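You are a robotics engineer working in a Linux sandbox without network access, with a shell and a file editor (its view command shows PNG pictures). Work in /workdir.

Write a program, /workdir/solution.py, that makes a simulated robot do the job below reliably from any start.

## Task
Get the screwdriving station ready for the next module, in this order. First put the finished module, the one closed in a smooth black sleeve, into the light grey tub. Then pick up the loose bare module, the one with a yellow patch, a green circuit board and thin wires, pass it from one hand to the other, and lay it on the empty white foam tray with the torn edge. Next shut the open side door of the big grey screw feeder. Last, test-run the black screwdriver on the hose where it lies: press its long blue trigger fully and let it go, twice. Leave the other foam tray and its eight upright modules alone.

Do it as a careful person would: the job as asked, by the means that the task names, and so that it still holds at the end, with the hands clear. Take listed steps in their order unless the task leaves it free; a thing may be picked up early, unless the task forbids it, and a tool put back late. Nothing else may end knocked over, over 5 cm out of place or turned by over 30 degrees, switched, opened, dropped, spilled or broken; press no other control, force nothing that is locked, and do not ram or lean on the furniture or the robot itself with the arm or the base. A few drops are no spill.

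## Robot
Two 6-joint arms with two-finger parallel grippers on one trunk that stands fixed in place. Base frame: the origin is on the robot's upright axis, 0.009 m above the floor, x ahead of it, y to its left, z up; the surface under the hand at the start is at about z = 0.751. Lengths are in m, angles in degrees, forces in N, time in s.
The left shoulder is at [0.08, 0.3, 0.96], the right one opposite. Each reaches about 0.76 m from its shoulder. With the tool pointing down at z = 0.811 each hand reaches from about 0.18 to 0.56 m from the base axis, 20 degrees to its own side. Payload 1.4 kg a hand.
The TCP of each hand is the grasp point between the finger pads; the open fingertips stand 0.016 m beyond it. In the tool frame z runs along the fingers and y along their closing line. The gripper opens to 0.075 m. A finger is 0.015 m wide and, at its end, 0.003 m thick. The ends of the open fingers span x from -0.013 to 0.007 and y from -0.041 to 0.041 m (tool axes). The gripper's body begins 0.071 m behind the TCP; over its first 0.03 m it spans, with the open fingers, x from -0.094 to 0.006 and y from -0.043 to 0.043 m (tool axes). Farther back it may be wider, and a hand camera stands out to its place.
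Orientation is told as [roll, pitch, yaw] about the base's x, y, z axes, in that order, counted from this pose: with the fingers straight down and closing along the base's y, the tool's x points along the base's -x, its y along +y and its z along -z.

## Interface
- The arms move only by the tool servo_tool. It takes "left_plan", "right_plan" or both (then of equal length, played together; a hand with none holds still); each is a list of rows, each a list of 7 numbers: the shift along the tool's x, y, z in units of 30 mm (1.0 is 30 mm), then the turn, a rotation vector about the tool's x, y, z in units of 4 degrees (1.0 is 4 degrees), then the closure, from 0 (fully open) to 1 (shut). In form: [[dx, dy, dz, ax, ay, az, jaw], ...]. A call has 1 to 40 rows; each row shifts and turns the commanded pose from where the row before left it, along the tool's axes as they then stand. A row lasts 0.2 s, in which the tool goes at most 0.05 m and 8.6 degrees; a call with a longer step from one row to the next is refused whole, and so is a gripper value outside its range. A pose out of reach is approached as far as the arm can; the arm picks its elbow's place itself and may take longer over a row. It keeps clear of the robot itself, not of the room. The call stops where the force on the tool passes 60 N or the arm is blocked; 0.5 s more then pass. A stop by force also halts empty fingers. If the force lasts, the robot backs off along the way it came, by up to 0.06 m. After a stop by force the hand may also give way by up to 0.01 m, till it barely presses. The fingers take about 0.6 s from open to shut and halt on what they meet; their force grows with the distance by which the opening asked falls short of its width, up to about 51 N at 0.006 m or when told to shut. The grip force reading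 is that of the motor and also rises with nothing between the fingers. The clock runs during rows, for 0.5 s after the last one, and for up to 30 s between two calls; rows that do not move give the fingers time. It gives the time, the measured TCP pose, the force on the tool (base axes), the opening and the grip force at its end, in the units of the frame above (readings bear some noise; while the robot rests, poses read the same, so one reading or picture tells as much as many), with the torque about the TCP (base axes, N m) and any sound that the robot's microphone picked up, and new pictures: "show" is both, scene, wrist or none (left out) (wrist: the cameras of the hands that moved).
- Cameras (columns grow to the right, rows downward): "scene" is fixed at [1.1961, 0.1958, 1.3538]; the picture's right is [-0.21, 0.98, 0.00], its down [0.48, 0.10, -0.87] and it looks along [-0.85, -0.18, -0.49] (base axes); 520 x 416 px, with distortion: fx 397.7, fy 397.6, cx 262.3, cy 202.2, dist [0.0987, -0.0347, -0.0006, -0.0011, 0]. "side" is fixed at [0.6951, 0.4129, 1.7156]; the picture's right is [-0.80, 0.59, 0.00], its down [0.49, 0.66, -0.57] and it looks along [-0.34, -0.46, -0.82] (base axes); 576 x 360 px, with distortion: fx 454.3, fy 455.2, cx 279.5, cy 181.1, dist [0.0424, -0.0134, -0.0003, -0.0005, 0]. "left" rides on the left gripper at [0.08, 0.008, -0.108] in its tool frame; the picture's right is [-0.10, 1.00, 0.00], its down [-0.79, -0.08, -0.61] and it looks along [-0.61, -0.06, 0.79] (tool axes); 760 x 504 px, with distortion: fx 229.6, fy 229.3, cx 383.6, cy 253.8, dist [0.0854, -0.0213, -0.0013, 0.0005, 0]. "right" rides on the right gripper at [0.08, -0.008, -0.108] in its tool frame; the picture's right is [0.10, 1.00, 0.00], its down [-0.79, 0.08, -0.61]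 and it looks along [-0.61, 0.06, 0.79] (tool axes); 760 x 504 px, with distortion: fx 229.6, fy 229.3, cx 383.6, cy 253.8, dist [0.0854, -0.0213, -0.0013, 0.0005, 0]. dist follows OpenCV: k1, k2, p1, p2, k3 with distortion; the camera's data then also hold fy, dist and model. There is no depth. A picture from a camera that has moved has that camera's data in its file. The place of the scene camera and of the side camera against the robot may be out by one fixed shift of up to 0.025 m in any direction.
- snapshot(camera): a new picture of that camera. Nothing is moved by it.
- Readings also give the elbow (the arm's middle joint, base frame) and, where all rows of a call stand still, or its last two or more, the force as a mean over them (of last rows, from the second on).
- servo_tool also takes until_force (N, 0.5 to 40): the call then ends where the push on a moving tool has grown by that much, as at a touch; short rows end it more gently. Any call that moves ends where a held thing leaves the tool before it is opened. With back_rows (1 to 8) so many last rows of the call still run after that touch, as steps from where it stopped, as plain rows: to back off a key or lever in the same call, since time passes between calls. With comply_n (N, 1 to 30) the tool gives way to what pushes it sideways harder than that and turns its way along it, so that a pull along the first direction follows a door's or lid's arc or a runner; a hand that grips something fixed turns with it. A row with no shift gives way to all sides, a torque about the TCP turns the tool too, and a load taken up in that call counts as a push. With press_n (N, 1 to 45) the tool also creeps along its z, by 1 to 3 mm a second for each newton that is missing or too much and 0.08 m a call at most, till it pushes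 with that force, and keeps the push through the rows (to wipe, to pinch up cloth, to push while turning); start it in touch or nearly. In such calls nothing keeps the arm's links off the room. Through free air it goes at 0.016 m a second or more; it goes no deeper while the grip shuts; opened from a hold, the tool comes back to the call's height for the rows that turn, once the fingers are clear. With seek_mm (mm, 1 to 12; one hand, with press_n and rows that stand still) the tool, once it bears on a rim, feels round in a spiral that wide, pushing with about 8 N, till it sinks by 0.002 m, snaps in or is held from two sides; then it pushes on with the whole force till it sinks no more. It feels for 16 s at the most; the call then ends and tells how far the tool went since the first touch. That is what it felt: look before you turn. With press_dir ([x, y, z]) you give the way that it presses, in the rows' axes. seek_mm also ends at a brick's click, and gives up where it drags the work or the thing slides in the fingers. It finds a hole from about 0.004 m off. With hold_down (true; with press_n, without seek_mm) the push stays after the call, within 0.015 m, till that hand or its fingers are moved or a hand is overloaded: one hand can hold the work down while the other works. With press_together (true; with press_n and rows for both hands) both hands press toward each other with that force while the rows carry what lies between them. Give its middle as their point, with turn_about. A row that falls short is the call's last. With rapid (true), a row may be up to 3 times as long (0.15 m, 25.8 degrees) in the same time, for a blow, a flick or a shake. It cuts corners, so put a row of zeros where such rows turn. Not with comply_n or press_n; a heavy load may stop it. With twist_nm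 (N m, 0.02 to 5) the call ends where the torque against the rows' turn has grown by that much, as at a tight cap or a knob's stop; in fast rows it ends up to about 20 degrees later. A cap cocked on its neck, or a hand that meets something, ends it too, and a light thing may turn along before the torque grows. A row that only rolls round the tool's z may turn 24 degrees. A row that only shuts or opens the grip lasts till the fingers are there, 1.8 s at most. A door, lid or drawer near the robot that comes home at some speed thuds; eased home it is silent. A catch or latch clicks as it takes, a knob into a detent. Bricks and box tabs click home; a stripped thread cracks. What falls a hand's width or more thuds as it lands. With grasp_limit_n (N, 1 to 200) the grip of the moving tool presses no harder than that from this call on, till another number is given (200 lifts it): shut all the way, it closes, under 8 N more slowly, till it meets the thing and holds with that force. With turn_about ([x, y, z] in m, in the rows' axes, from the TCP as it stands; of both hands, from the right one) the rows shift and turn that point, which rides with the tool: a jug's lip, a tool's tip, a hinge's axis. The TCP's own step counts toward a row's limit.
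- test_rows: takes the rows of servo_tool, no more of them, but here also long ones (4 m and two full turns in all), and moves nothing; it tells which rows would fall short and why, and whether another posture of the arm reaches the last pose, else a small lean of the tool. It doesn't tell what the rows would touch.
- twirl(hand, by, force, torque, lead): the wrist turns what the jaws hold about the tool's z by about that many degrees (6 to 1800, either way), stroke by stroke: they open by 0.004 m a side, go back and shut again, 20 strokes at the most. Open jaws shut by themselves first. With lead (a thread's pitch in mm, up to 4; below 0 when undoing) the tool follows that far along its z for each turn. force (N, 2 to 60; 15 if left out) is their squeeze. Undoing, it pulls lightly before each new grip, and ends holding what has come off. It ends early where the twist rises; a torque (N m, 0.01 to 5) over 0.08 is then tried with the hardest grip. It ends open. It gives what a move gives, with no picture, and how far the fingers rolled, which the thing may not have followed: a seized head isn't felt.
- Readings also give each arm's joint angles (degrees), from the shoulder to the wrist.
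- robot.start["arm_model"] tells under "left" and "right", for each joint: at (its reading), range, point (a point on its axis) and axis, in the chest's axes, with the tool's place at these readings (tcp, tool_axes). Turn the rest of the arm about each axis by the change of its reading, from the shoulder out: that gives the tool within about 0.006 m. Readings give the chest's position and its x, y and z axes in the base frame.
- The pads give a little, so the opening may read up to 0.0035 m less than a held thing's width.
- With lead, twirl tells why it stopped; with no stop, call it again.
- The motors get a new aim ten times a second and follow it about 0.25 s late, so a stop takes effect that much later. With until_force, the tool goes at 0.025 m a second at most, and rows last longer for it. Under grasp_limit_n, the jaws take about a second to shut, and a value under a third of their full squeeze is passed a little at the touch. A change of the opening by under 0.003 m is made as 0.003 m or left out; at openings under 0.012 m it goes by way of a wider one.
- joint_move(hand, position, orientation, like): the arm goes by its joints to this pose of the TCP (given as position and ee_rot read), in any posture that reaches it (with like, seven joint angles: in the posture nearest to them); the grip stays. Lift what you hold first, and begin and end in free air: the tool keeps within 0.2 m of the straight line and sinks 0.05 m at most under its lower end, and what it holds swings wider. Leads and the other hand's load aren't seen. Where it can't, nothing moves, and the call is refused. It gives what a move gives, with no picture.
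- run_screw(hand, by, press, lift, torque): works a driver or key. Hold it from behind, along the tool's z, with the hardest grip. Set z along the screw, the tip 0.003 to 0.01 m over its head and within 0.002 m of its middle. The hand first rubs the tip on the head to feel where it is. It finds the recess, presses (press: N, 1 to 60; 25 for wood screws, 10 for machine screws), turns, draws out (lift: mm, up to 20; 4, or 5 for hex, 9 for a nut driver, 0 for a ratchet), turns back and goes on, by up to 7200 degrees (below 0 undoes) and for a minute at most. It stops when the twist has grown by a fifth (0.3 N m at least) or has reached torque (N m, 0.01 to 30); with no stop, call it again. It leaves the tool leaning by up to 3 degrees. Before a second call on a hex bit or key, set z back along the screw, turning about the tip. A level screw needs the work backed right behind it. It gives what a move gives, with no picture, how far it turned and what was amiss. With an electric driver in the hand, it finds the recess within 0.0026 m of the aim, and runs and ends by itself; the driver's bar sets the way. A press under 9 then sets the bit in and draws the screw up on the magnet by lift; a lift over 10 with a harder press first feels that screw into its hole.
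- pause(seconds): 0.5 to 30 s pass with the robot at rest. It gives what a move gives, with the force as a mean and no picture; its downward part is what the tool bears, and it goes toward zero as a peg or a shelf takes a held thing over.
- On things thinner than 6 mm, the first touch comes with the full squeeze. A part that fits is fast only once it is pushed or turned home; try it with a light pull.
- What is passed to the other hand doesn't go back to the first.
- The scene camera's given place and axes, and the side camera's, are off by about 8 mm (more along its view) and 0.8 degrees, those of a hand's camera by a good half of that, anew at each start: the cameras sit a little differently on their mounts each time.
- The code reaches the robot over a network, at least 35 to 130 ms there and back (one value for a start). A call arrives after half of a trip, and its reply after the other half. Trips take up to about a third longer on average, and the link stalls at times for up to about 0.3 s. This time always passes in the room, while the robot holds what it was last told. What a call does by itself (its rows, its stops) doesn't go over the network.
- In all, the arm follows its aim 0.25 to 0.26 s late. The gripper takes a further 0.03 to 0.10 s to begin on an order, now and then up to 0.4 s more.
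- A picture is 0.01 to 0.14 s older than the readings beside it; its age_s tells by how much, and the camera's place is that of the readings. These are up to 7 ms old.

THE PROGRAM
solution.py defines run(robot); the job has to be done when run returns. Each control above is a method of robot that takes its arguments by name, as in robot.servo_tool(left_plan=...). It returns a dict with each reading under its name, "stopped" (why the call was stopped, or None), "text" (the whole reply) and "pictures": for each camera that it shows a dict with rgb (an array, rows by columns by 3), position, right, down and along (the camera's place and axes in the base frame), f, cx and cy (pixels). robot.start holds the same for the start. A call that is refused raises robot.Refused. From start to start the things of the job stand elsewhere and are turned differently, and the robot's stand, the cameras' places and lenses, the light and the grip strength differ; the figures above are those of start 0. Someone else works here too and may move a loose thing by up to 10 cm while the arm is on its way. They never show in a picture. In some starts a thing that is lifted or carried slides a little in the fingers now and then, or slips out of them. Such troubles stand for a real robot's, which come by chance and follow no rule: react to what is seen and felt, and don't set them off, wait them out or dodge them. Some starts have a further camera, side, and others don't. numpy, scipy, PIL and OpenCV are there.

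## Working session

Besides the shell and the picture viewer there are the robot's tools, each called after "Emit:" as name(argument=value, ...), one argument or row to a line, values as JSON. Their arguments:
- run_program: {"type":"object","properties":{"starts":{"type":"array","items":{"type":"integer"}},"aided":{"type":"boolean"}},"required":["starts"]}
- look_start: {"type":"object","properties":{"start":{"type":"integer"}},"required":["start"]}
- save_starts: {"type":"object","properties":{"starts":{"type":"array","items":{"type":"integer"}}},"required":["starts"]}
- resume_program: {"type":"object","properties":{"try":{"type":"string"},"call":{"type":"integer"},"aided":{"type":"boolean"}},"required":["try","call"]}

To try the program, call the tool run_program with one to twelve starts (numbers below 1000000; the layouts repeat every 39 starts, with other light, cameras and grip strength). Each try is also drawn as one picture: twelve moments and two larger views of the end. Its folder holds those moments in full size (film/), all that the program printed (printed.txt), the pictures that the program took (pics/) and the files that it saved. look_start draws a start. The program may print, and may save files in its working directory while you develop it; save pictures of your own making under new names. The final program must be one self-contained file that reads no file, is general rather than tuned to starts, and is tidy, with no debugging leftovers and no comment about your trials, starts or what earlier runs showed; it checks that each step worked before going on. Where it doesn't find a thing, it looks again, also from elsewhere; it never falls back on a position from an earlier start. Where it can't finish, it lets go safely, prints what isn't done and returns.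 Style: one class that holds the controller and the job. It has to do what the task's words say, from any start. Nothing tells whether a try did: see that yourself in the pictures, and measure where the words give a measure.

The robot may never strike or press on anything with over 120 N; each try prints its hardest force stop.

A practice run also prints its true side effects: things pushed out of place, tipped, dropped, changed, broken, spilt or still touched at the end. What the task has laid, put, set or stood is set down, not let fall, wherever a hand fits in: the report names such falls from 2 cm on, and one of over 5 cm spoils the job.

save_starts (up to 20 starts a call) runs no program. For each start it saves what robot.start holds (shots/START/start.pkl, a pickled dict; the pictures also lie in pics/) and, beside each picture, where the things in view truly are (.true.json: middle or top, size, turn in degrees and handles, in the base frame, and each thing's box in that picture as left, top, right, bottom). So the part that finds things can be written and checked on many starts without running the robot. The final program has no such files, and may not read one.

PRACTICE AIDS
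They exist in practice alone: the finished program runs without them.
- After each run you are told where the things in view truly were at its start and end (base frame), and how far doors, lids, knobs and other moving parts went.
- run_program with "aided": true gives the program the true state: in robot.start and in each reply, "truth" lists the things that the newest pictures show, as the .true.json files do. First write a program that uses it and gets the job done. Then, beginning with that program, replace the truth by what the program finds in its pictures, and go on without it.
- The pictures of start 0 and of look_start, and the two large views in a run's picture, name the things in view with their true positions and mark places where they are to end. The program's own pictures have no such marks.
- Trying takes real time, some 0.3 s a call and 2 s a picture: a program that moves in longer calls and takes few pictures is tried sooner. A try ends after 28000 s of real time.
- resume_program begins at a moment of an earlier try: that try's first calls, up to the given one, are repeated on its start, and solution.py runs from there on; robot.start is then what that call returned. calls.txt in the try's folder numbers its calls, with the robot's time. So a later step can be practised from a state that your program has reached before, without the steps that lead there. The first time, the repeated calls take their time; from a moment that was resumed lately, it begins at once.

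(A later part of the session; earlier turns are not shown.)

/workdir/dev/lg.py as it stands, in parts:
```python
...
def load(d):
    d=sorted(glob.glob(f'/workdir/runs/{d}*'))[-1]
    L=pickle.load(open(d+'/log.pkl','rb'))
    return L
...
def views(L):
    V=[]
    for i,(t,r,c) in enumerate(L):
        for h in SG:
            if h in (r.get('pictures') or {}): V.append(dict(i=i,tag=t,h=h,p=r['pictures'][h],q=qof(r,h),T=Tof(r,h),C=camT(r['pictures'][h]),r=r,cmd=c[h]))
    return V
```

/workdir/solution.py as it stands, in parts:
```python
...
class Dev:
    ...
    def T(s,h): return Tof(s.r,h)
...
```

View /workdir/v/a.png

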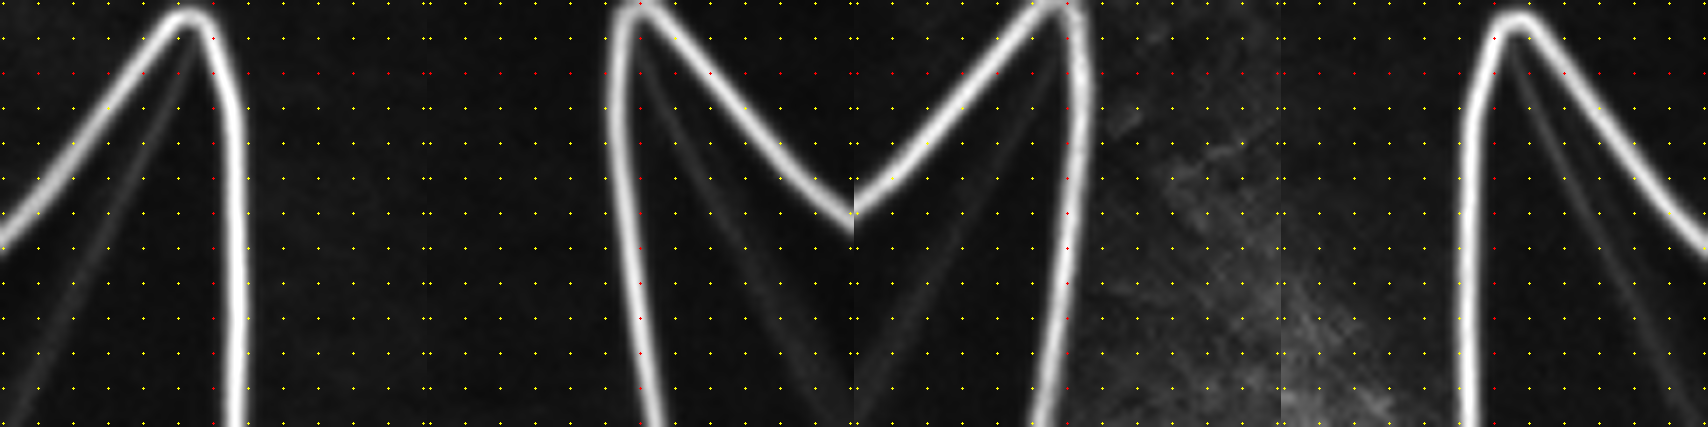

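```bash
cd /workdir/dev; python3 -c "
from lg import *
s=pickle.load(open('../shots/0/start.pkl','rb'));p=s['pictures']['left']
X=np.array([[-0.0973,-0.7873,-0.6089,0.0803],[0.9953,-0.0769,-0.0595,0.0076],[0,-0.6118,0.791,-0.1068],[0,0,0,1]])
def bp(uv,ax,val):
    d=rays(p,uv)@X[:3,:3].T;return X[:3,3]+d*((val-X[ax,3])/d[:,ax])[:,None]
f=lambda pts,c,o:(np.array(pts)-[o+3,3])/7-[30,10]+c
c=[323.8,240.9];print(bp(f([[0,236],[100,110],[172,20],[188,15]],c,0),0,.0065),bp(f([[205,25],[232,110],[236,420]],c,0),1,-.0375))
c=[446.3,230.8];print(bp(f([[850,218],[760,125],[655,8],[640,3]],c,427),0,.0065),bp(f([[625,12],[616,110],[657,420]],c,427),1,.0375))
"
cat > p1_head.py <<'E'
"""Gets the screwdriving station ready for the next module.

The arms first calibrate themselves: the hand cameras' pictures are matched on the mottled bench
mat, which gives the joints' true offsets, the cameras' mounts and the bench's height. Things are
then found by fitting simple shapes to the pictures, and every move is checked against them.
Lengths are in m and angles in radians unless a name or comment says degrees.
"""
from itertools import product
from types import SimpleNamespace

import cv2
import numpy as np
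from scipy.spatial.transform import Rotation

SIDE = {"left": 1, "right": -1}
OTHER = {"left": "right", "right": "left"}
FINGERS_DOWN = np.diag([-1.0, 1.0, -1.0])
UP = np.array([0.0, 0.0, 1.0])
FULL_OPENING = 0.075
JOINT_FRICTION = np.radians([0.15, 0.55, 0.42, 0.24, 0.27, 0.25])

# The bench is mapped on a grid of this pitch.
PITCH = 0.002
GRID = np.dstack(np.meshgrid(np.arange(0.04, 0.94, PITCH), np.arange(-0.56, 0.78, PITCH)))

# One finger's outline near its tip as its own camera sees it (tool frame, y from the pad).
FINGER_OUTLINE = np.array([[6.5, 12.3, -5.5], [6.5, 7, 5.5], [6.5, 2.8, 15.3], [6.5, 0, 15.3],
                           [-3, 0, 15.5], [-24, 0, -4]]) / 1000
FINGERTIP = np.array([0.0065, 0.0015, 0.016])


def turn(axis, angle):
    """Rotation matrices about a coordinate axis (0, 1, 2); the angle may be an array."""
    angle = np.asarray(angle, float)
    i, j = (axis + 1) % 3, (axis + 2) % 3
    matrix = np.zeros(angle.shape + (3, 3))
    matrix[..., axis, axis] = 1
    matrix[..., i, i] = matrix[..., j, j] = np.cos(angle)
    matrix[..., j, i] = np.sin(angle)
    matrix[..., i, j] = -np.sin(angle)
    return matrix


def frame(position=(0, 0, 0), axes=np.eye(3)):
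    """4 x 4 poses from positions and rotation matrices."""
    position = np.asarray(position, float)
    pose = np.zeros(np.broadcast_shapes(position.shape[:-1], axes.shape[:-2]) + (4, 4))
    pose[..., :3, :3], pose[..., :3, 3], pose[..., 3, 3] = axes, position, 1
    return pose


def from_vector(vector):
    return frame(vector[..., :3], Rotation.from_rotvec(vector[..., 3:]).as_matrix())


def to_vector(pose):
    angles = Rotation.from_matrix(pose[..., :3, :3]).as_rotvec()
    return np.concatenate([pose[..., :3, 3], angles], -1)


def inverse(pose):
    return np.linalg.inv(pose)


def moved(pose, points):
    """Points given in the frame of a pose (or of several), in its parent frame."""
    return np.asarray(points) @ np.swapaxes(pose[..., :3, :3], -1, -2) + pose[..., None, :3, 3]


def norm(vectors):
    return np.linalg.norm(vectors, axis=-1)


def bearing(vector):
    return np.arctan2(vector[..., 1], vector[..., 0])


def aim(heading, tilt, roll=0.0):
    """Tool axes with the fingers tilted from straight down toward a heading."""
    return turn(2, heading) @ turn(1, -np.asarray(tilt)) @ turn(2, roll) @ FINGERS_DOWN


def combinations(*ranges):
    """All combinations of the ranges' values, one array for each range."""
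    return [values.ravel() for values in np.meshgrid(*ranges, indexing="ij")]


def masked_blur(image, mask, sigma):
    blurred = cv2.GaussianBlur(image * mask, (0, 0), sigma)
    return blurred / (cv2.GaussianBlur(mask, (0, 0), sigma) + 1e-4)


def peak(score):
    """A score picture's highest value and its place to a part of a pixel; None at the rim."""
    _, best, _, (u, v) = cv2.minMaxLoc(score)
    if not (0 < u < score.shape[1] - 1 and 0 < v < score.shape[0] - 1):
        return best, None
    before = np.array([score[v, u - 1], score[v - 1, u]])
    after = np.array([score[v, u + 1], score[v + 1, u]])
    return best, (u, v) + 0.5 * (before - after) / (before + after - 2 * best - 1e-9)


def project(view, points):
    """Pixels of base-frame points in a view; far outside the picture if they are out of sight."""
    local = (np.asarray(points) - view.pose[:3, 3]) @ view.pose[:3, :3]
    depth = np.maximum(local[..., 2], 1e-3)
    x, y = local[..., 0] / depth, local[..., 1] / depth
    k1, k2, p1, p2, k3 = view.dist
    r2 = np.minimum(x * x + y * y, 4.2)
    gain, near = 1 + r2 * (k1 + r2 * (k2 + r2 * k3)), r2 < 4.2
    u = x * gain + near * (2 * p1 * x * y + p2 * (r2 + 2 * x * x))
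    v = y * gain + near * (2 * p2 * x * y + p1 * (r2 + 2 * y * y))
    return np.clip(np.stack([u, v], -1) * view.focal + view.centre, -2e4, 2e4)


def rays(view, pixels):
    """Unit rays through pixels, in the camera's frame."""
    flat = (np.asarray(pixels, float).reshape(-1, 1, 2) - view.centre) / view.focal
    flat = cv2.undistortPointsIter(flat, np.eye(3), view.dist, None, None, (3, 30, 1e-7))[:, 0]
    ray = np.c_[flat, np.ones(len(flat))]
    return ray / norm(ray)[:, None]


def unproject(view, pixels, height):
    """Where the rays through pixels meet a level plane."""
    ray = rays(view, pixels) @ view.pose[:3, :3].T
    reach = (height - view.pose[2, 3]) / np.minimum(ray[:, 2:], -1e-3)
    return view.pose[:3, 3] + ray * reach


def sample(image, pixels):
    """Values of a picture at an array of pixels with two leading dimensions; 0 outside it."""
    return cv2.remap(image, pixels.astype(np.float32), None, cv2.INTER_LINEAR)
E
cat > p2_arm.py <<'E'


class Station:
    """The controller of both arms and the job."""

    def __init__(self, robot):
        self.robot = robot
        self.reading = robot.start
        self.random = np.random.default_rng(0)
        self.arms = {hand: self.read_arm_model(hand) for hand in SIDE}
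        self.bench = 0.76
        self.views = []
        self.matches = {}
        self.things = {}
        self.solids = {"trunk": [(frame((0.03, 0, 0.84)), np.array([0.125, 0.42, 0.04])),
                                 (frame((0, 0, 1.2)), np.array([0.04, 0.04, 0.5]))]}
        self.sounds = []
        self.done = []

    # ---------------------------------------------------------------- kinematics

    def read_arm_model(self, hand):
        """One arm's link lengths and joint ranges, with room for its calibration and state."""
        model = self.robot.start["arm_model"][hand]
        base, shoulder, _, elbow, wrist, swivel, _ = np.array(model["point"])
        angles, axis = np.radians(model["at"]), np.array(model["axis"][5])
        centre = swivel - axis * ((swivel - wrist) @ axis)
        forearm = wrist - elbow
        low, high = np.radians(np.delete(model["range"], 2, 0)).T
        crook = angles[1] + angles[3] - np.arctan2(norm(forearm[:2]), forearm[2])
        low[2] = crook
        margin = np.radians([2, 2, 9, 2, 12, 2])
        picture = self.robot.start["pictures"][hand]
        axes = np.array([picture[key] for key in ("right", "down", "along")]).T
        camera = frame(picture["position"], Rotation.from_matrix(axes).as_matrix())
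        return SimpleNamespace(
            base=self.robot.start["chest position"] + np.r_[base[:2], shoulder[2]],
            links=(norm((shoulder - base)[:2]), norm(elbow - shoulder), norm(forearm),
                   norm(centre - wrist)),
            crook=crook, grip=np.array(model["tool_axes"]) @ (model["tcp"] - centre),
            low=low + margin, high=high - margin, mount=inverse(self.read_pose(hand)) @ camera,
            errors=np.zeros(18), rest_error=np.eye(4), fingertips=None,
            sent=self.read_pose(hand), in_step=False, opening=FULL_OPENING, load=None)

    def read_pose(self, hand):
        axes = Rotation.from_euler("xyz", self.reading[f"{hand}_ee_rot"], degrees=True)
        return frame(self.reading[f"{hand}_position"], axes.as_matrix() @ FINGERS_DOWN)

    def read_joints(self, hand):
        return np.radians(np.delete(self.reading[f"{hand}_joint angles"], 2))

    def links(self, hand, joints):
        """Poses of upper arm, forearm, wrist and tool at these joint angles."""
        arm, side = self.arms[hand], SIDE[hand]
        q = np.moveaxis(joints, -1, 0)
        root = frame(arm.base, turn(2, -side * q[0]))
        upper = root @ frame((arm.links[0], 0, 0), turn(1, q[1]))
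        fore = upper @ frame(UP * arm.links[1], turn(1, q[2] - arm.crook))
        wrist = fore @ frame(UP * arm.links[2], turn(1, q[3] + arm.crook))
        swivel = turn(0, side * (np.pi / 2 - q[4])) @ turn(2, -side * q[5])
        return upper, fore, wrist, wrist @ frame(UP * arm.links[3], swivel) @ frame(arm.grip)

    def joint_error(self, hand, joints, errors=None):
        """True minus read joint angles: fixed offsets and the sag under the arm's weight."""
        errors = self.arms[hand].errors if errors is None else errors
        q = np.moveaxis(joints, -1, 0)
        pitch = q[1] + q[2] + q[3]
        wrist = np.sin(pitch) * np.sin(q[4])
        elbow = 0.7 * np.sin(q[1] + q[2] - self.arms[hand].crook) + 0.3 * wrist
        shoulder = 0.55 * np.sin(q[1]) + 0.45 * elbow
        loads = [0 * pitch, shoulder, elbow, wrist, -np.cos(pitch) * np.cos(q[4]), 0 * pitch]
        return errors[:6] + errors[6:12] * np.stack(loads, -1)

    def joints(self, hand):
        """The true joint angles now."""
        joints = self.read_joints(hand)
        return joints + self.joint_error(hand, joints)

    def tool(self, hand, joints=None):
        """The true pose of the tool, now or at the given true joint angles."""
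        joints = self.joints(hand) if joints is None else joints
        return self.links(hand, joints)[3] @ self.arms[hand].rest_error

    def solve(self, hand, poses):
        """True joint angles for true tool poses, and which of the poses are in reach."""
        arm, side = self.arms[hand], SIDE[hand]
        offset, upper, fore, last = arm.links
        wrist = poses @ inverse(arm.rest_error) @ frame(-arm.grip)
        place = wrist[..., :3, 3] - arm.base
        axes = turn(2, -bearing(place)) @ wrist[..., :3, :3]
        pitch = np.arctan2(axes[..., 0, 2], axes[..., 2, 2]) % (2 * np.pi)
        swivel = -np.arcsin(np.clip(axes[..., 1, 2], -1, 1))
        roll = np.arctan2(axes[..., 1, 0], axes[..., 1, 1])
        out = norm(place[..., :2]) - offset - last * np.sin(pitch)
        up = place[..., 2] - last * np.cos(pitch)
        cosine = (out ** 2 + up ** 2 - upper ** 2 - fore ** 2) / (2 * upper * fore)
        bend = np.arccos(np.clip(cosine, -1, 1))
        lift = np.arctan2(out, up) - np.arctan2(fore * np.sin(bend), upper + fore * np.cos(bend))
        joints = np.stack([-side * bearing(place), lift, bend + arm.crook,
                           pitch - lift - bend - arm.crook, np.pi / 2 - side * swivel,
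                           -side * roll], -1)
        read = joints - self.joint_error(hand, joints)
        inside = (np.minimum(joints, read) > arm.low) & (np.maximum(joints, read) < arm.high)
        return joints, inside.all(-1)

    # ---------------------------------------------------------------- clearance

    def balls(self, hand, joints, opening):
        """The arm as balls: centres, radii and parts (0 fingertip, 1 hand, 2 wrist, 3 arm)."""
        tip = [(2, 1.5, 11.5, 4.5), (-3, 1.5, 11, 4.5), (1, 4, 1, 6), (-12, 4, 0, 6),
               (-1, 7, -12, 8), (-22, 7, -13, 8)]
        root = [(-4, 12, -29, 12), (-34, 12, -29, 12)]
        root += [(x, 14, -53, 16) for x in (-7, -32, -57, -81)]
        body = [(x, y, -73, 17) for x in (-8, -44, -82) for y in (-30, 0, 30)]
        body += [(-44, 0, z, 32) for z in (-110, -145, -180)]
        body += [(-85, 0, -95, 16), (15, 0, -113, 8), (45, 0, -113, 8),
                 (85, 8 * SIDE[hand], -114, 16)]
        fingers = [(x, side * (y + 500 * opening), z, r) for x, y, z, r in tip + root
                   for side in (-1, 1)]
        groups = [[(0, 0, z, 48) for z in (0, 66, 132, 198, 264)],
                  [(-45 + z / 7, 0, z, 42) for z in (20, 70, 120, 170, 215)],
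                  [(0, 0, 0, 43), (-52, 0, 74, 38), (-80, 0, 74, 39), (-72, 0, 40, 37)],
                  fingers + body]
        groups = [np.array(group) / 1000 for group in groups]
        centres = np.concatenate([moved(link, group[:, :3]) for link, group
                                  in zip(self.links(hand, joints), groups)], -2)
        counts = [10, 4, 2 * len(tip), 2 * len(root) + len(body)]
        return centres, np.vstack(groups)[:, 3], np.repeat([3, 2, 0, 1], counts)

    def clearance(self, hand, joints, opening=None, touch=(), other=None):
        """The least gap between the arm and all else, for each row of joint angles.

        The fingertips may meet the solids named in touch. The other arm is taken as it stands,
        or as other gives it (joints and opening), or is left out if other is False.
        """
        opening = self.width(hand) if opening is None else opening
        centres, radii, parts = self.balls(hand, np.atleast_2d(joints), opening)
        gaps = {"bench": centres[..., 2] - self.bench}
        for name, boxes in self.solids.items():
            outside = [abs((centres - pose[:3, 3]) @ pose[:3, :3]) - half for pose, half in boxes]
            gaps[name] = np.min([norm(np.maximum(by, 0)) + np.minimum(by.max(-1), 0)
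                                 for by in outside], 0)
        gaps["trunk"][:, parts == 3] = 1
        gaps["self"] = norm(centres[:, :, None] - centres[:, None, :8]).min(-1) - 0.045
        gaps["self"][:, (parts > 1) | (radii > 0.03)] = 1
        if other is not False:
            state = other or (self.joints(OTHER[hand]), self.width(OTHER[hand]))
            theirs, their_radii, _ = self.balls(OTHER[hand], *state)
            square = (centres ** 2).sum(-1)[..., None] + (theirs ** 2).sum(-1)
            apart = np.sqrt(np.maximum(square - 2 * centres @ theirs.T, 0))
            gaps["hand"] = (apart - their_radii).min(-1)
        for name in set(touch) & set(gaps):
            gaps[name][:, parts == 0] = 1
        return (np.min(list(gaps.values()), 0) - radii).min(-1)

    # ---------------------------------------------------------------- motion

    def width(self, hand):
        return max(self.reading[f"{hand}_width"], 0.0)

    def play(self, hand, joints, **options):
        """Sends the arm through true joint angles, one a row. Tells whether all rows ran."""
        arm = self.arms[hand]
        aims = np.array(joints) - self.joint_error(hand, np.array(joints))
        poses = self.links(hand, np.clip(aims, arm.low - 0.02, arm.high + 0.02))[3]
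        for first in range(0, len(poses), 40):
            part = poses[first:first + 40]
            steps = to_vector(inverse(np.concatenate([arm.sent[None], part[:-1]])) @ part)
            closure = np.full(len(part), 1 - arm.opening / FULL_OPENING)
            rows = np.c_[steps[:, :3] / 0.03, np.degrees(steps[:, 3:]) / 4, closure]
            self.reading = self.robot.servo_tool(**{f"{hand}_plan": rows.tolist()}, **options)
            self.sounds += [line for line in self.reading["text"].splitlines() if "sound" in line]
            arm.sent = part[-1]
            if self.reading["stopped"] or "out of reach" in self.reading["text"]:
                arm.sent, arm.in_step = self.read_pose(hand), False
                return False
        return True

    def get_in_step(self, hand):
        """Rows are relative to the commanded pose, so after a stop that is set anew."""
        arm, pose = self.arms[hand], self.read_pose(hand)
        if arm.in_step:
            return
        try:
            self.reading = self.robot.joint_move(
                hand=hand, position=list(self.reading[f"{hand}_position"]),
                orientation=list(self.reading[f"{hand}_ee_rot"]),
                like=list(self.reading[f"{hand}_joint angles"]))
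        except self.robot.Refused:
            return
        arm.sent, arm.in_step = pose, True

    def pace(self, hand, corners, speed):
        """Rows along a path of joint angles that start and end gently."""
        path = np.vstack([np.linspace(a, b, 12)[1:] for a, b in zip(corners, corners[1:])])
        path = np.vstack([corners[0], path])
        poses = self.tool(hand, path)
        steps = to_vector(inverse(poses[:-1]) @ poses[1:])
        swing = min(0.12, 0.9 * speed)
        cost = np.max([norm(steps[:, :3]) / (0.2 * speed), norm(steps[:, 3:]) / swing,
                       abs(np.diff(path, axis=0)).max(1) / 0.16], 0)
        clock = np.r_[0, np.cumsum(cost + 1e-6)]
        count = int(np.ceil(clock[-1] + 2))
        shares = np.minimum(np.minimum(np.arange(count) + 1, count - np.arange(count)), 3)
        times = np.cumsum(shares) / shares.sum() * clock[-1]
        return np.stack([np.interp(times, clock, column) for column in path.T], -1)

    def follow(self, hand, corners, speed=0.2, **options):
        """Goes from here along a path of joint angles, leading the joints by their friction."""
        rows = self.pace(hand, [self.joints(hand), *corners], speed)
        motion = np.diff(np.vstack([self.joints(hand), rows]), axis=0)
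        heading = motion / (abs(motion).max(1, keepdims=True) + 1e-9)
        return self.play(hand, rows + JOINT_FRICTION * np.tanh(8 * heading), **options)

    def settle(self, hand, goal, tolerance=0.0015):
        """Creeps onto a pose that the soft joints have stopped short of."""
        joints, _ = self.solve(hand, goal)
        lead = np.zeros(6)
        for _ in range(5):
            if norm(self.tool(hand)[:3, 3] - goal[:3, 3]) < tolerance:
                break
            lack = joints - self.joints(hand)
            least = 0.8 * JOINT_FRICTION * np.tanh(lack / 0.001)
            lead = np.where(lead * lack > 0, lead + 0.7 * lack, least).clip(-0.03, 0.03)
            if not self.play(hand, [joints + lead] * 2):
                return False
        return True

    def line(self, hand, start, goal):
        """Joint angles along the straight line between two poses, or None if out of reach."""
        change = to_vector(inverse(start) @ goal)
        count = int(max(norm(change[:3]) / 0.012, norm(change[3:]) / 0.08)) + 2
        poses = start @ from_vector(np.linspace(0, 1, count)[1:, None] * change)
        joints, reached = self.solve(hand, poses)
        smooth = len(joints) < 2 or abs(np.diff(joints, axis=0)).max() < 0.4
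        return joints if reached[-1] and reached[1:].all() and smooth else None

    def route(self, hand, goal):
        """A clear path of joint angles from here to the goal's, or None."""
        start = self.joints(hand)
        ends = np.minimum(self.clearance(hand, [start, goal]) - 0.003, 0.025)

        def is_clear(corners):
            path = np.vstack([np.linspace(a, b, int(abs(b - a).max() / 0.035) + 2)
                              for a, b in zip([start, *corners], corners)])
            need = np.minimum(ends[0] + 0.04 * abs(path - start).max(1),
                              ends[1] + 0.04 * abs(path - goal).max(1)).clip(None, 0.025)
            return all((self.clearance(hand, path[rows]) >= need[rows]).all()
                       for rows in (slice(2, None, 5), slice(None)) if len(path[rows]))

        for corners in (self.line(hand, self.tool(hand), self.tool(hand, goal)), [goal]):
            if corners is not None and is_clear(list(corners)):
                return list(corners)
        arm = self.arms[hand]
        for spread in np.repeat([0.1, 0.2, 0.35, 0.5], 60):
            shares = np.sort(self.random.random((self.random.integers(1, 3), 1)), 0)
            vias = start + shares * (goal - start) + self.random.normal(0, spread, (len(shares), 6))
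            vias[:, 1] -= spread
            corners = [*np.clip(vias, arm.low + 0.1, arm.high - 0.1), goal]
            if is_clear(corners):
                return corners
        return None

    def go(self, hand, goal, speed=0.2):
        """Takes the tool to a pose by a clear path. Tells whether it got there."""
        joints, reached = self.solve(hand, goal)
        if self.clearance(hand, self.joints(hand))[0] > 0.015:
            self.get_in_step(hand)
        path = self.route(hand, joints) if reached else None
        return path is not None and self.follow(hand, path, speed)

    def slide(self, hand, goal, speed=0.06, **options):
        """Takes the tool straight to a pose that was checked beforehand."""
        path = self.line(hand, self.tool(hand), goal)
        if path is None:
            path = [self.solve(hand, goal)[0]]
        return self.follow(hand, path, speed, **options)

    def hold_still(self, hand, rows, **options):
        row = [0] * 6 + [1 - self.arms[hand].opening / FULL_OPENING]
        self.reading = self.robot.servo_tool(**{f"{hand}_plan": [row] * rows}, **options)
        self.sounds += [line for line in self.reading["text"].splitlines() if "sound" in line]

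    def set_fingers(self, hand, opening, force=20):
        self.arms[hand].opening = float(np.clip(opening, 0, FULL_OPENING))
        self.hold_still(hand, 3, grasp_limit_n=force)

    def home(self, hand):
        return frame((0.29, 0.3 * SIDE[hand], self.bench + 0.21), aim(0, 0))
E
cat > p3_cal.py <<'E'

    # ---------------------------------------------------------------- pictures and calibration

    def take_view(self, hand):
        """A picture of the hand's camera, with masks of what isn't robot and of the bare mat."""
        picture = self.robot.snapshot(camera=hand)["pictures"][hand]
        view = SimpleNamespace(
            hand=hand, rgb=np.asarray(picture["rgb"])[..., :3], joints=self.read_joints(hand),
            width=self.width(hand), focal=np.array([picture["f"], picture.get("fy", picture["f"])]),
            centre=np.array([picture["cx"], picture["cy"]]),
            dist=np.array(picture.get("dist", np.zeros(5)), float), support=0)
        view.pose = self.camera_poses(hand, view.joints, self.arms[hand].errors)
        height, width = view.rgb.shape[:2]
        coarse = np.dstack(np.meshgrid(np.arange(1.5, width, 4), np.arange(1.5, height, 4)))
        directions = rays(view, coarse) @ view.pose[:3, :3].T
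        free = np.ones(len(directions), bool)
        for which in SIDE:
            centres, radii, _ = self.balls(which, self.joints(which), self.width(which))
            offsets, radii = centres - view.pose[:3, 3], radii + 0.006
            ahead = norm(offsets) > radii + 0.01
            limit = np.sqrt(norm(offsets[ahead]) ** 2 - radii[ahead] ** 2)
            free &= (directions @ offsets[ahead].T < limit).all(1)
        free = free.reshape(coarse.shape[:2]).astype(np.uint8)
        view.free = cv2.resize(cv2.morphologyEx(free, cv2.MORPH_OPEN, np.ones((3, 3))),
                               (width, height), interpolation=cv2.INTER_NEAREST)
        red, green, blue = cv2.split(cv2.GaussianBlur(view.rgb.astype(np.float32), (0, 0), 1.5))
        view.mat = view.free & (green > 1.17 * red) & (green > 0.97 * blue) & (green > 22)
        self.views.append(view)
        return view

    def camera_poses(self, hand, joints, errors):
        tool = self.links(hand, joints + self.joint_error(hand, joints, errors))[3]
        return tool @ self.arms[hand].mount @ from_vector(errors[12:])

    def from_above(self, view, image, height=0.0):
        """A view's picture, or one derived from it, laid on the grid at a height over the bench."""
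        level = np.full(GRID.shape[:2], self.bench + height)
        return sample(image, project(view, np.dstack([GRID, level])))

    def map_texture(self, view):
        """Lays the mat's mottling, as one view shows it, on the grid."""
        shade = cv2.GaussianBlur(view.rgb @ np.float32([0, 1, 0.3]), (0, 0), 0.8)
        inner = cv2.erode(view.mat, np.ones((7, 7))).astype(np.float32)
        shade, inner = cv2.split(self.from_above(view, np.dstack([np.log(shade + 5), inner])))
        steep = norm(GRID - view.pose[:2, 3]) < 2.6 * (view.pose[2, 3] - self.bench)
        view.covered = (inner > 0.99) & steep
        mask = view.covered.astype(np.float32)
        grain = masked_blur(shade, mask, 1) - masked_blur(shade, mask, 4)
        view.texture = mask * grain / np.sqrt(masked_blur(grain ** 2, mask, 4) + 0.008 ** 2)
        view.mapped_from = inverse(view.pose) @ frame(UP * self.bench)

    @staticmethod
    def match_textures(first, second, reach):
        """Rays of two views that meet on the same spot of the mat, or None."""
        half = 14
        rim = half + reach
        shared = cv2.blur((first.covered & second.covered).astype(np.float32), (2 * half,) * 2)
        stride = int(np.clip(np.sqrt((shared > 0.75).sum() / 90), 7, 20))
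        pairs = []
        for v, u in np.argwhere(shared[rim:-rim:stride, rim:-rim:stride] > 0.75) * stride + rim:
            patch = first.texture[v - half:v + half + 1, u - half:u + half + 1]
            window = second.texture[v - rim:v + rim + 1, u - rim:u + rim + 1]
            best, place = peak(cv2.matchTemplate(window, patch, cv2.TM_CCORR_NORMED))
            if best > 0.38 and place is not None:
                pairs.append([(u, v), (u, v) + place - reach])
        if len(pairs) < 9:
            return None
        pairs = np.array(pairs)
        _, agreed = cv2.findHomography(pairs[:, 0], pairs[:, 1], cv2.RANSAC, 1.0)
        if agreed is None or agreed.sum() < max(9, 0.3 * len(pairs)):
            return None
        spots = np.pad(GRID[0, 0] + PITCH * pairs[agreed[:, 0] > 0], ((0, 0), (0, 0), (0, 1)))
        return moved(first.mapped_from, spots[:, 0]), moved(second.mapped_from, spots[:, 1])

    def link_view(self, index, reach, count):
        """Matches a view with those of each hand that overlap it most."""
        view = self.views[index]
        overlap = [(view.covered[::4, ::4] & other.covered[::4, ::4]).sum() for other in self.views]
        for hand in SIDE:
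            others = [k for k in np.argsort(overlap)[::-1]
                      if k != index and self.views[k].hand == hand]
            for other in others[:count]:
                if (other, index) not in self.matches:
                    match = self.match_textures(view, self.views[other], reach)
                    if match:
                        self.matches[index, other] = match

    def find_fingertips(self, hand):
        """Where the open fingertips lie in the hand's pictures: the edges that all share."""
        views = [view for view in self.views if view.hand == hand]
        edges = []
        for view in views:
            shade = np.log(cv2.GaussianBlur(view.rgb.astype(np.float32), (0, 0), 0.8) + 10)
            slope = cv2.Sobel(shade, -1, 1, 0) ** 2 + cv2.Sobel(shade, -1, 0, 1) ** 2
            edges.append(np.sqrt(slope.sum(2)))
        edges = np.sqrt(np.percentile(edges, 35, axis=0)).astype(np.float32)
        own = SimpleNamespace(**{**vars(views[0]), "pose": self.arms[hand].mount})
        outline = np.vstack([np.linspace(a, b, int(norm(b - a) / 0.0008) + 1)
                             for a, b in zip(FINGER_OUTLINE, FINGER_OUTLINE[1:])])
        shifts = np.stack(combinations(np.arange(-30, 31), np.arange(-30, 31))[::-1], -1)
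        tips, pixels = [], []
        for side in (-1, 1):
            mirror, pad = np.array([1, side, 1]), np.array([0, own.width / 2, 0])
            along = sample(edges, shifts[:, None] + project(own, (outline + pad) * mirror))
            _, place = peak(along.mean(1).reshape(61, 61))
            if place is None:
                return
            tips.append((FINGERTIP + pad) * mirror)
            pixels.append(project(own, tips[-1]) + place - 30)
        self.arms[hand].fingertips = np.array(tips), rays(own, pixels)

    def arm_misfit(self, hand, views, errors):
        """How far an arm's views and fingertips lie from where its errors would put them."""
        arm = self.arms[hand]
        model = self.camera_poses(hand, np.array([view.joints for view in views]), errors)
        poses = np.array([view.pose for view in views])
        twist = Rotation.from_matrix(poses[:, :3, :3] @ np.swapaxes(model[:, :3, :3], 1, 2))
        misfit = [np.c_[poses[:, :3, 3] - model[:, :3, 3], twist.as_rotvec()].ravel()]
        if arm.fingertips:
            tips = moved(inverse(arm.mount @ from_vector(errors[12:])), arm.fingertips[0])
            misfit.append((tips / norm(tips)[:, None] - arm.fingertips[1]).ravel())
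        return np.concatenate(misfit)

    def mat_spots(self, view, view_rays):
        """Where rays meet the mat, and how that changes with the view's pose and the height."""
        ray = view_rays @ view.pose[:3, :3].T
        ray = ray * (self.bench - view.pose[2, 3]) / ray[:, 2:]
        shift = np.zeros((len(ray), 2, 3))
        shift[:, :, :2], shift[:, :, 2] = np.eye(2), -ray[:, :2] / ray[:, 2:]
        slopes = np.concatenate([shift, np.cross(ray[:, None], shift)], 2)
        return view.pose[:2, 3] + ray[:, :2], slopes, -shift[:, :, 2:]

    def adjust(self, slack, rounds):
        """Fits the views' poses, both arms' errors and the bench's height to all matches."""
        count = 6 * len(self.views)
        usual = np.r_[np.zeros(6), np.radians([0, 0.7, 0.2, 0.9, 0.4, 0]), np.zeros(6)]
        spread = np.r_[np.radians([1.5, 1.2, 1.2, 3.5, 3, 3, 0.1, 0.6, 0.6, 0.7, 0.5, 0.1]),
                       [0.004] * 3, [0.008] * 3]
        for step in range(rounds):
            terms = [([count + 36], np.ones((1, 1)), np.array([self.bench - 0.76]), 0.02)]
            for (i, j), (first, second) in self.matches.items():
                spot_i, slope_i, lift_i = self.mat_spots(self.views[i], first)
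                spot_j, slope_j, lift_j = self.mat_spots(self.views[j], second)
                miss = spot_i - spot_j
                doubt = 0.0015 * np.hypot(1, norm(miss) / max(slack * 0.6 ** step, 0.001))
                slopes = np.concatenate([slope_i, -slope_j, lift_i - lift_j], 2).reshape(-1, 13)
                columns = np.r_[6 * i:6 * i + 6, 6 * j:6 * j + 6, count + 36]
                terms.append((columns, slopes, miss.ravel(), np.repeat(doubt, 2)))
            for number, (hand, arm) in enumerate(self.arms.items()):
                own = np.arange(18) + count + 18 * number
                terms.append((own, np.eye(18), arm.errors - usual, spread))
                indices = [k for k, view in enumerate(self.views) if view.hand == hand]
                views = [self.views[k] for k in indices]
                misfit = self.arm_misfit(hand, views, arm.errors)
                slopes = [(self.arm_misfit(hand, views, arm.errors + nudge) - misfit) / 1e-5
                          for nudge in 1e-5 * np.eye(18)]
                doubt = np.full(len(misfit), 0.002)
                doubt[:6 * len(views)] = np.tile([0.001] * 3 + [0.004] * 3, len(views))
                columns = np.r_[(6 * np.array(indices)[:, None] + np.arange(6)).ravel(), own]
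                slopes = np.c_[np.eye(len(misfit), 6 * len(views)), np.transpose(slopes)]
                terms.append((columns, slopes, misfit, doubt * np.hypot(1, misfit / doubt / 4)))
            normal, pull = np.zeros((count + 37,) * 2), np.zeros(count + 37)
            for columns, slopes, misfit, doubt in terms:
                weighted = slopes.T / doubt ** 2
                normal[np.ix_(columns, columns)] += weighted @ slopes
                pull[columns] -= weighted @ misfit
            change = np.linalg.solve(normal, pull)
            for view, nudge in zip(self.views, from_vector(change[:count].reshape(-1, 6))):
                view.pose = frame(view.pose[:3, 3] + nudge[:3, 3], (nudge @ view.pose)[:3, :3])
            for arm, nudge in zip(self.arms.values(), change[count:-1].reshape(2, 18)):
                arm.errors = arm.errors + nudge
            self.bench += change[-1]

    def calibrate(self):
        """Looks over the bench from postures close to the trunk and calibrates on what is seen."""
        postures = {  # place of the tool (x, y, z), then heading, tilt and roll in degrees
            "right": [(0.29, -0.30, 0.97, 20, 5, 20), (0.31, -0.17, 1.04, 35, 20, -35),
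                      (0.30, -0.10, 0.92, 20, 5, 0), (0.34, -0.04, 1.00, 60, 10, 30),
                      (0.36, 0.05, 0.93, 35, 10, 40), (0.30, 0.10, 1.00, 75, 20, -35),
                      (0.27, 0.08, 0.90, 60, -5, 0)],
            "left": [(0.29, 0.30, 0.97, 0, 5, 20), (0.28, 0.40, 1.04, 20, 20, -10),
                     (0.36, 0.28, 0.91, -35, 15, 45), (0.34, 0.20, 1.06, -20, 25, 0),
                     (0.30, 0.14, 0.90, -10, 5, -55), (0.36, 0.08, 1.00, -55, 15, 35),
                     (0.30, 0.00, 1.02, -40, 15, -10)]}
        for hand in SIDE:
            self.get_in_step(hand)
            self.slide(hand, self.home(hand), 0.15)
        for hand, stops in postures.items():
            for stop in stops:
                self.go(hand, frame(stop[:3], aim(*np.radians(stop[3:]))))
                self.take_view(hand)
            self.go(hand, self.home(hand))
            self.find_fingertips(hand)
        for reach in (26, 12, 4):
            self.matches = {}
            for view in self.views:
                self.map_texture(view)
            for index in range(len(self.views)):
                self.link_view(index, reach, 5)
            self.adjust(reach * PITCH / 2, 8)

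    def look(self, hand):
        """Takes a picture, finds its pose on the mat and corrects the arm by it."""
        arm, view = self.arms[hand], self.take_view(hand)
        self.map_texture(view)
        self.link_view(len(self.views) - 1, 6, 3)
        self.adjust(0.004, 4)
        model = self.links(hand, view.joints + self.joint_error(hand, view.joints))[3]
        camera = arm.mount @ from_vector(arm.errors[12:])
        arm.rest_error = inverse(model) @ view.pose @ inverse(camera)
        return view
E
cat > harness.py <<'E'


# ======== dev harness
import pickle, time, traceback
def say(*a):
    with np.printoptions(precision=4, suppress=True, linewidth=200):
        print(*a, file=open('say.txt', 'a'))
class Rec:
    def __init__(s, robot):
        s.r = robot; s.start = robot.start; s.Refused = robot.Refused; s.log = []; s.add('start', {}, robot.start)
    def add(s, name, kw, r):
        r = dict(r)
        if r.get('pictures'):
            r['pictures'] = {k: {a: (cv2.imencode('.png', b[:, :, ::-1])[1] if a == 'rgb' else b) for a, b in p.items()} for k, p in r['pictures'].items()}
        st = [f.name for f in traceback.extract_stack()[:-2] if f.name not in ('<module>',)]
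        s.log.append((name, r, kw, st[-7:]))
    def __getattr__(s, name):
        def call(**kw):
            try: r = getattr(s.r, name)(**kw)
            except s.Refused as e:
                say('REFUSED', name, e); s.add(name, kw, {'refused': str(e)}); raise
            s.add(name, kw, r); return r
        return call
def run(robot):
    rec = Rec(robot); st = Station(rec); t = time.process_time()
    try: main(st, rec)
    finally:
        say('cpu', time.process_time() - t)
        pickle.dump(rec.log, open('log.pkl', 'wb'))
        pickle.dump(dict(arms=st.arms, bench=st.bench, things=st.things, solids=st.solids, matches=st.matches, views=[{k: (np.packbits(x) if k in ('free', 'mat') else x) for k, x in vars(v).items() if not (isinstance(x, (np.ndarray, dict)) and k not in ('free', 'mat') and (isinstance(x, dict) or x.size > 1000))} for v in st.views]), open('state.pkl', 'wb'))
E
cat > x1.py <<'E'
def main(st, rec):
    st.calibrate()
    for h in SIDE: say(h, np.degrees(st.arms[h].errors[:12]).round(1), (st.arms[h].errors[12:15]*1000).round(1), np.degrees(st.arms[h].errors[15:]).round(1))
    tr = {t['name']: t for _, r, _, _ in rec.log for t in r.get('truth', [])}
    say('bench', st.bench, tr['pass tub']['foot_top_z'][0], len(st.matches))
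    pv = np.array(tr['separator door']['pivot']); yaw = np.radians(tr['auto-feed screwdriver']['yaw'] + 146.5)
    F = frame([pv[0], pv[1], st.bench], turn(2, yaw))
    st.solids['feeder'] = [(F @ frame((.02, -.125, .16)), np.array([.185, .13, .17])), (F @ frame((-.06, .05, .215)), np.array([.07, .055, .055]))]
    t = tr['auto-feed screwdriver']; st.solids['sd'] = [(frame(t['centre'], turn(2, np.radians(t['yaw']))), np.array([.17, .06, .06]))]
    t = tr['pass tub']; st.solids['tub'] = [(frame(t['centre'], turn(2, np.radians(t['yaw']))), np.array([.07, .05, .02]))]
    for name, h, up in [('sleeved module', 'left', .07), ('pass tub', 'left', .09), ('electronics module', 'left', .06), ('torn foam tray', 'left', .1), ('separator door', 'left', 0), ('electronics module', 'right', .06), ('screwdriver trigger', 'right', .08), ('separator door', 'right', 0)]:
        c = np.array(tr[name]['centre']); az = bearing(c - st.arms[h].base)
        if h == 'right' and name[0] == 'e': st.go('left', st.home('left'))
        hd, ti, back = combinations(az + np.radians([0, -20, 20, -40, 40]), np.radians(np.arange(0, 61, 10)), np.arange(0, .3, .02))
        P = frame(c + UP * up - back[:, None] * np.c_[np.cos(hd), np.sin(hd), 0 * hd], aim(hd, ti))
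        q, ok = st.solve(h, P); ok &= st.clearance(h, q) > .03
        cost = np.where(ok, back * 5 + (ti if up else -ti) + abs(hd - az) * .3, 1e9)
        if not ok.any(): say(name, 'none'); continue
        g = P[cost.argmin()]
        r = st.go(h, g); e0 = st.tool(h)[:3, 3] - g[:3, 3]; n = len(rec.log)
        st.settle(h, g); e1 = st.tool(h)[:3, 3] - g[:3, 3]; n = len(rec.log) - n
        before = st.tool(h); st.look(h)
        say(name, h, r, (e0 * 1000).round(1), n, (e1 * 1000).round(1), 'corr', ((st.tool(h) - before)[:3, 3] * 1000).round(1), 'rest', (to_vector(st.arms[h].rest_error) * 1000).round(1), 'bench', round(st.bench, 4), sum(len(m[0]) for k, m in st.matches.items() if len(st.views) - 1 in k))
E
cat > mk.sh <<'E'
#!/bin/bash
# mk.sh experiment.py : builds ../solution.py with harness ; mk.sh : builds final
cd /workdir/dev
cat p?_*.py > sol.py
if [ -n "$1" ]; then cat sol.py harness.py $1 > ../solution.py; else cp sol.py ../solution.py; fi
python3 -m py_compile ../solution.py
E
chmod +x mk.sh; ./mk.sh x1.py
cat > fake.py <<'E'
from sol import *
import pickle
np.set_printoptions(precision=4,suppress=True,linewidth=200)
class Fake:
    """kinematic stand-in for the robot"""
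    Refused=KeyError
    def __init__(s,n):
        s.start=pickle.load(open(f'/workdir/shots/{n}/start.pkl','rb'));s.r=dict(s.start);s.k=Station(s)
        s.T={h:s.k.read_pose(h) for h in SIDE};s.t=0;s.trace=[]
    def upd(s,h):
        q,ok=s.k.solve(h,s.T[h]);s.r=dict(s.r)
        s.r[h+'_position']=s.T[h][:3,3].tolist();s.r[h+'_ee_rot']=Rotation.from_matrix(s.T[h][:3,:3]@FINGERS_DOWN).as_euler('xyz',degrees=True).tolist()
        s.r[h+'_joint angles']=np.insert(np.degrees(q),2,0);s.r['clock']=s.t
    def servo_tool(s,**kw):
        for h in SIDE:
            for r in kw.get(h+'_plan',[]):
                r=np.array(r);assert norm(r[:3])*.03<=.05 and norm(r[3:6])*4<=8.6,r
                s.T[h]=s.T[h]@from_vector(np.r_[r[:3]*.03,np.radians(r[3:6]*4)]);s.t+=.2;s.upd(h);s.r[h+'_width']=.075*(1-r[6])
        s.t+=.6;return s.r
    def joint_move(s,**kw): return s.r
    def snapshot(s,camera): return s.start
E
python3 -c "
from fake import *
import time
f=Fake(0);st=Station(f);go=st.go
def g(h,T,**k):
    t=time.time();r=go(h,T,**k);c,rad,_=st.balls(h,st.joints(h),.075);i=(c[:,0]+rad).argmax()
    print(h,r,np.degrees(st.joints(h)).round(),st.clearance(h,st.joints(h)),(c[i]+[rad[i],0,0]).round(2),round(f.t),round(time.time()-t,2));return r
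st.go=g;t=time.time();st.calibrate();print(time.time()-t)
"
```

```text
[[ 0.0065 -0.0471 -0.0139]
 [ 0.0065 -0.0437  0.0018]
 [ 0.0065 -0.0408  0.0151]
 [ 0.0065 -0.0395  0.0158]] [[ 0.0065 -0.0375  0.0138]
 [-0.0028 -0.0375  0.0139]
 [-0.0213 -0.0375 -0.0075]]
[[ 0.0065  0.0465 -0.0149]
 [ 0.0065  0.0437 -0.0027]
 [ 0.0065  0.0398  0.0161]
 [ 0.0065  0.0388  0.0171]] [[ 0.0059  0.0375  0.0169]
 [-0.0047  0.0375  0.0174]
 [-0.0223  0.0375 -0.0051]]
right True [  5.  -6. 112.  69.  89. -35.] [0.1072] [ 0.43 -0.27  1.15] 6 0.01
right True [22. -6. 96. 69. 86. 22.] [0.1076] [ 0.41 -0.18  1.24] 8 0.01
right True [ 38.  15. 101.  59.  92.  18.] [0.1202] [ 0.43 -0.04  1.09] 10 0.01
right True [ 46.  23.  71.  76.  87. -44.] [0.1281] [0.42 0.04 1.18] 13 0.01
right True [ 53.  47.  51.  74.  93. -22.] [0.085] [0.44 0.11 1.  ] 15 0.01
right True [55. 39. 48. 74. 83. 17.] [0.0696] [0.4  0.09 1.06] 17 0.01
right False [55. 39. 48. 74. 83. 17.] [0.0696] [0.4  0.09 1.06] 17 0.0
right True [ -0.   1. 106.  73.  90.  -0.] [0.0631] [ 0.45 -0.3   1.13] 20 0.01
left True [ -3.  -5. 111.  69.  90.  17.] [0.0701] [0.43 0.32 1.15] 22 0.01
left True [-23. -15. 103.  71.  89. -13.] [0.0863] [0.37 0.42 1.24] 24 0.01
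left True [ -2.   7. 114.  48.  81.   9.] [0.1069] [0.49 0.32 1.09] 26 0.01
left True [20. -6. 92. 68. 90. -1.] [0.1084] [0.42 0.23 1.15] 28 0.01
left True [ 39.  11. 112.  54.  93. -26.] [0.0946] [0.4  0.05 1.07] 30 0.01
left True [32. 19. 77. 70. 84. 13.] [0.1072] [0.48 0.06 1.19] 33 0.01
left True [53. 23. 67. 75. 93.  2.] [0.0948] [ 0.4  -0.02  1.09] 35 0.01
left True [ -0.   1. 107.  73.  90.  -0.] [0.063] [0.45 0.3  1.13] 37 0.01
14.626025199890137
```

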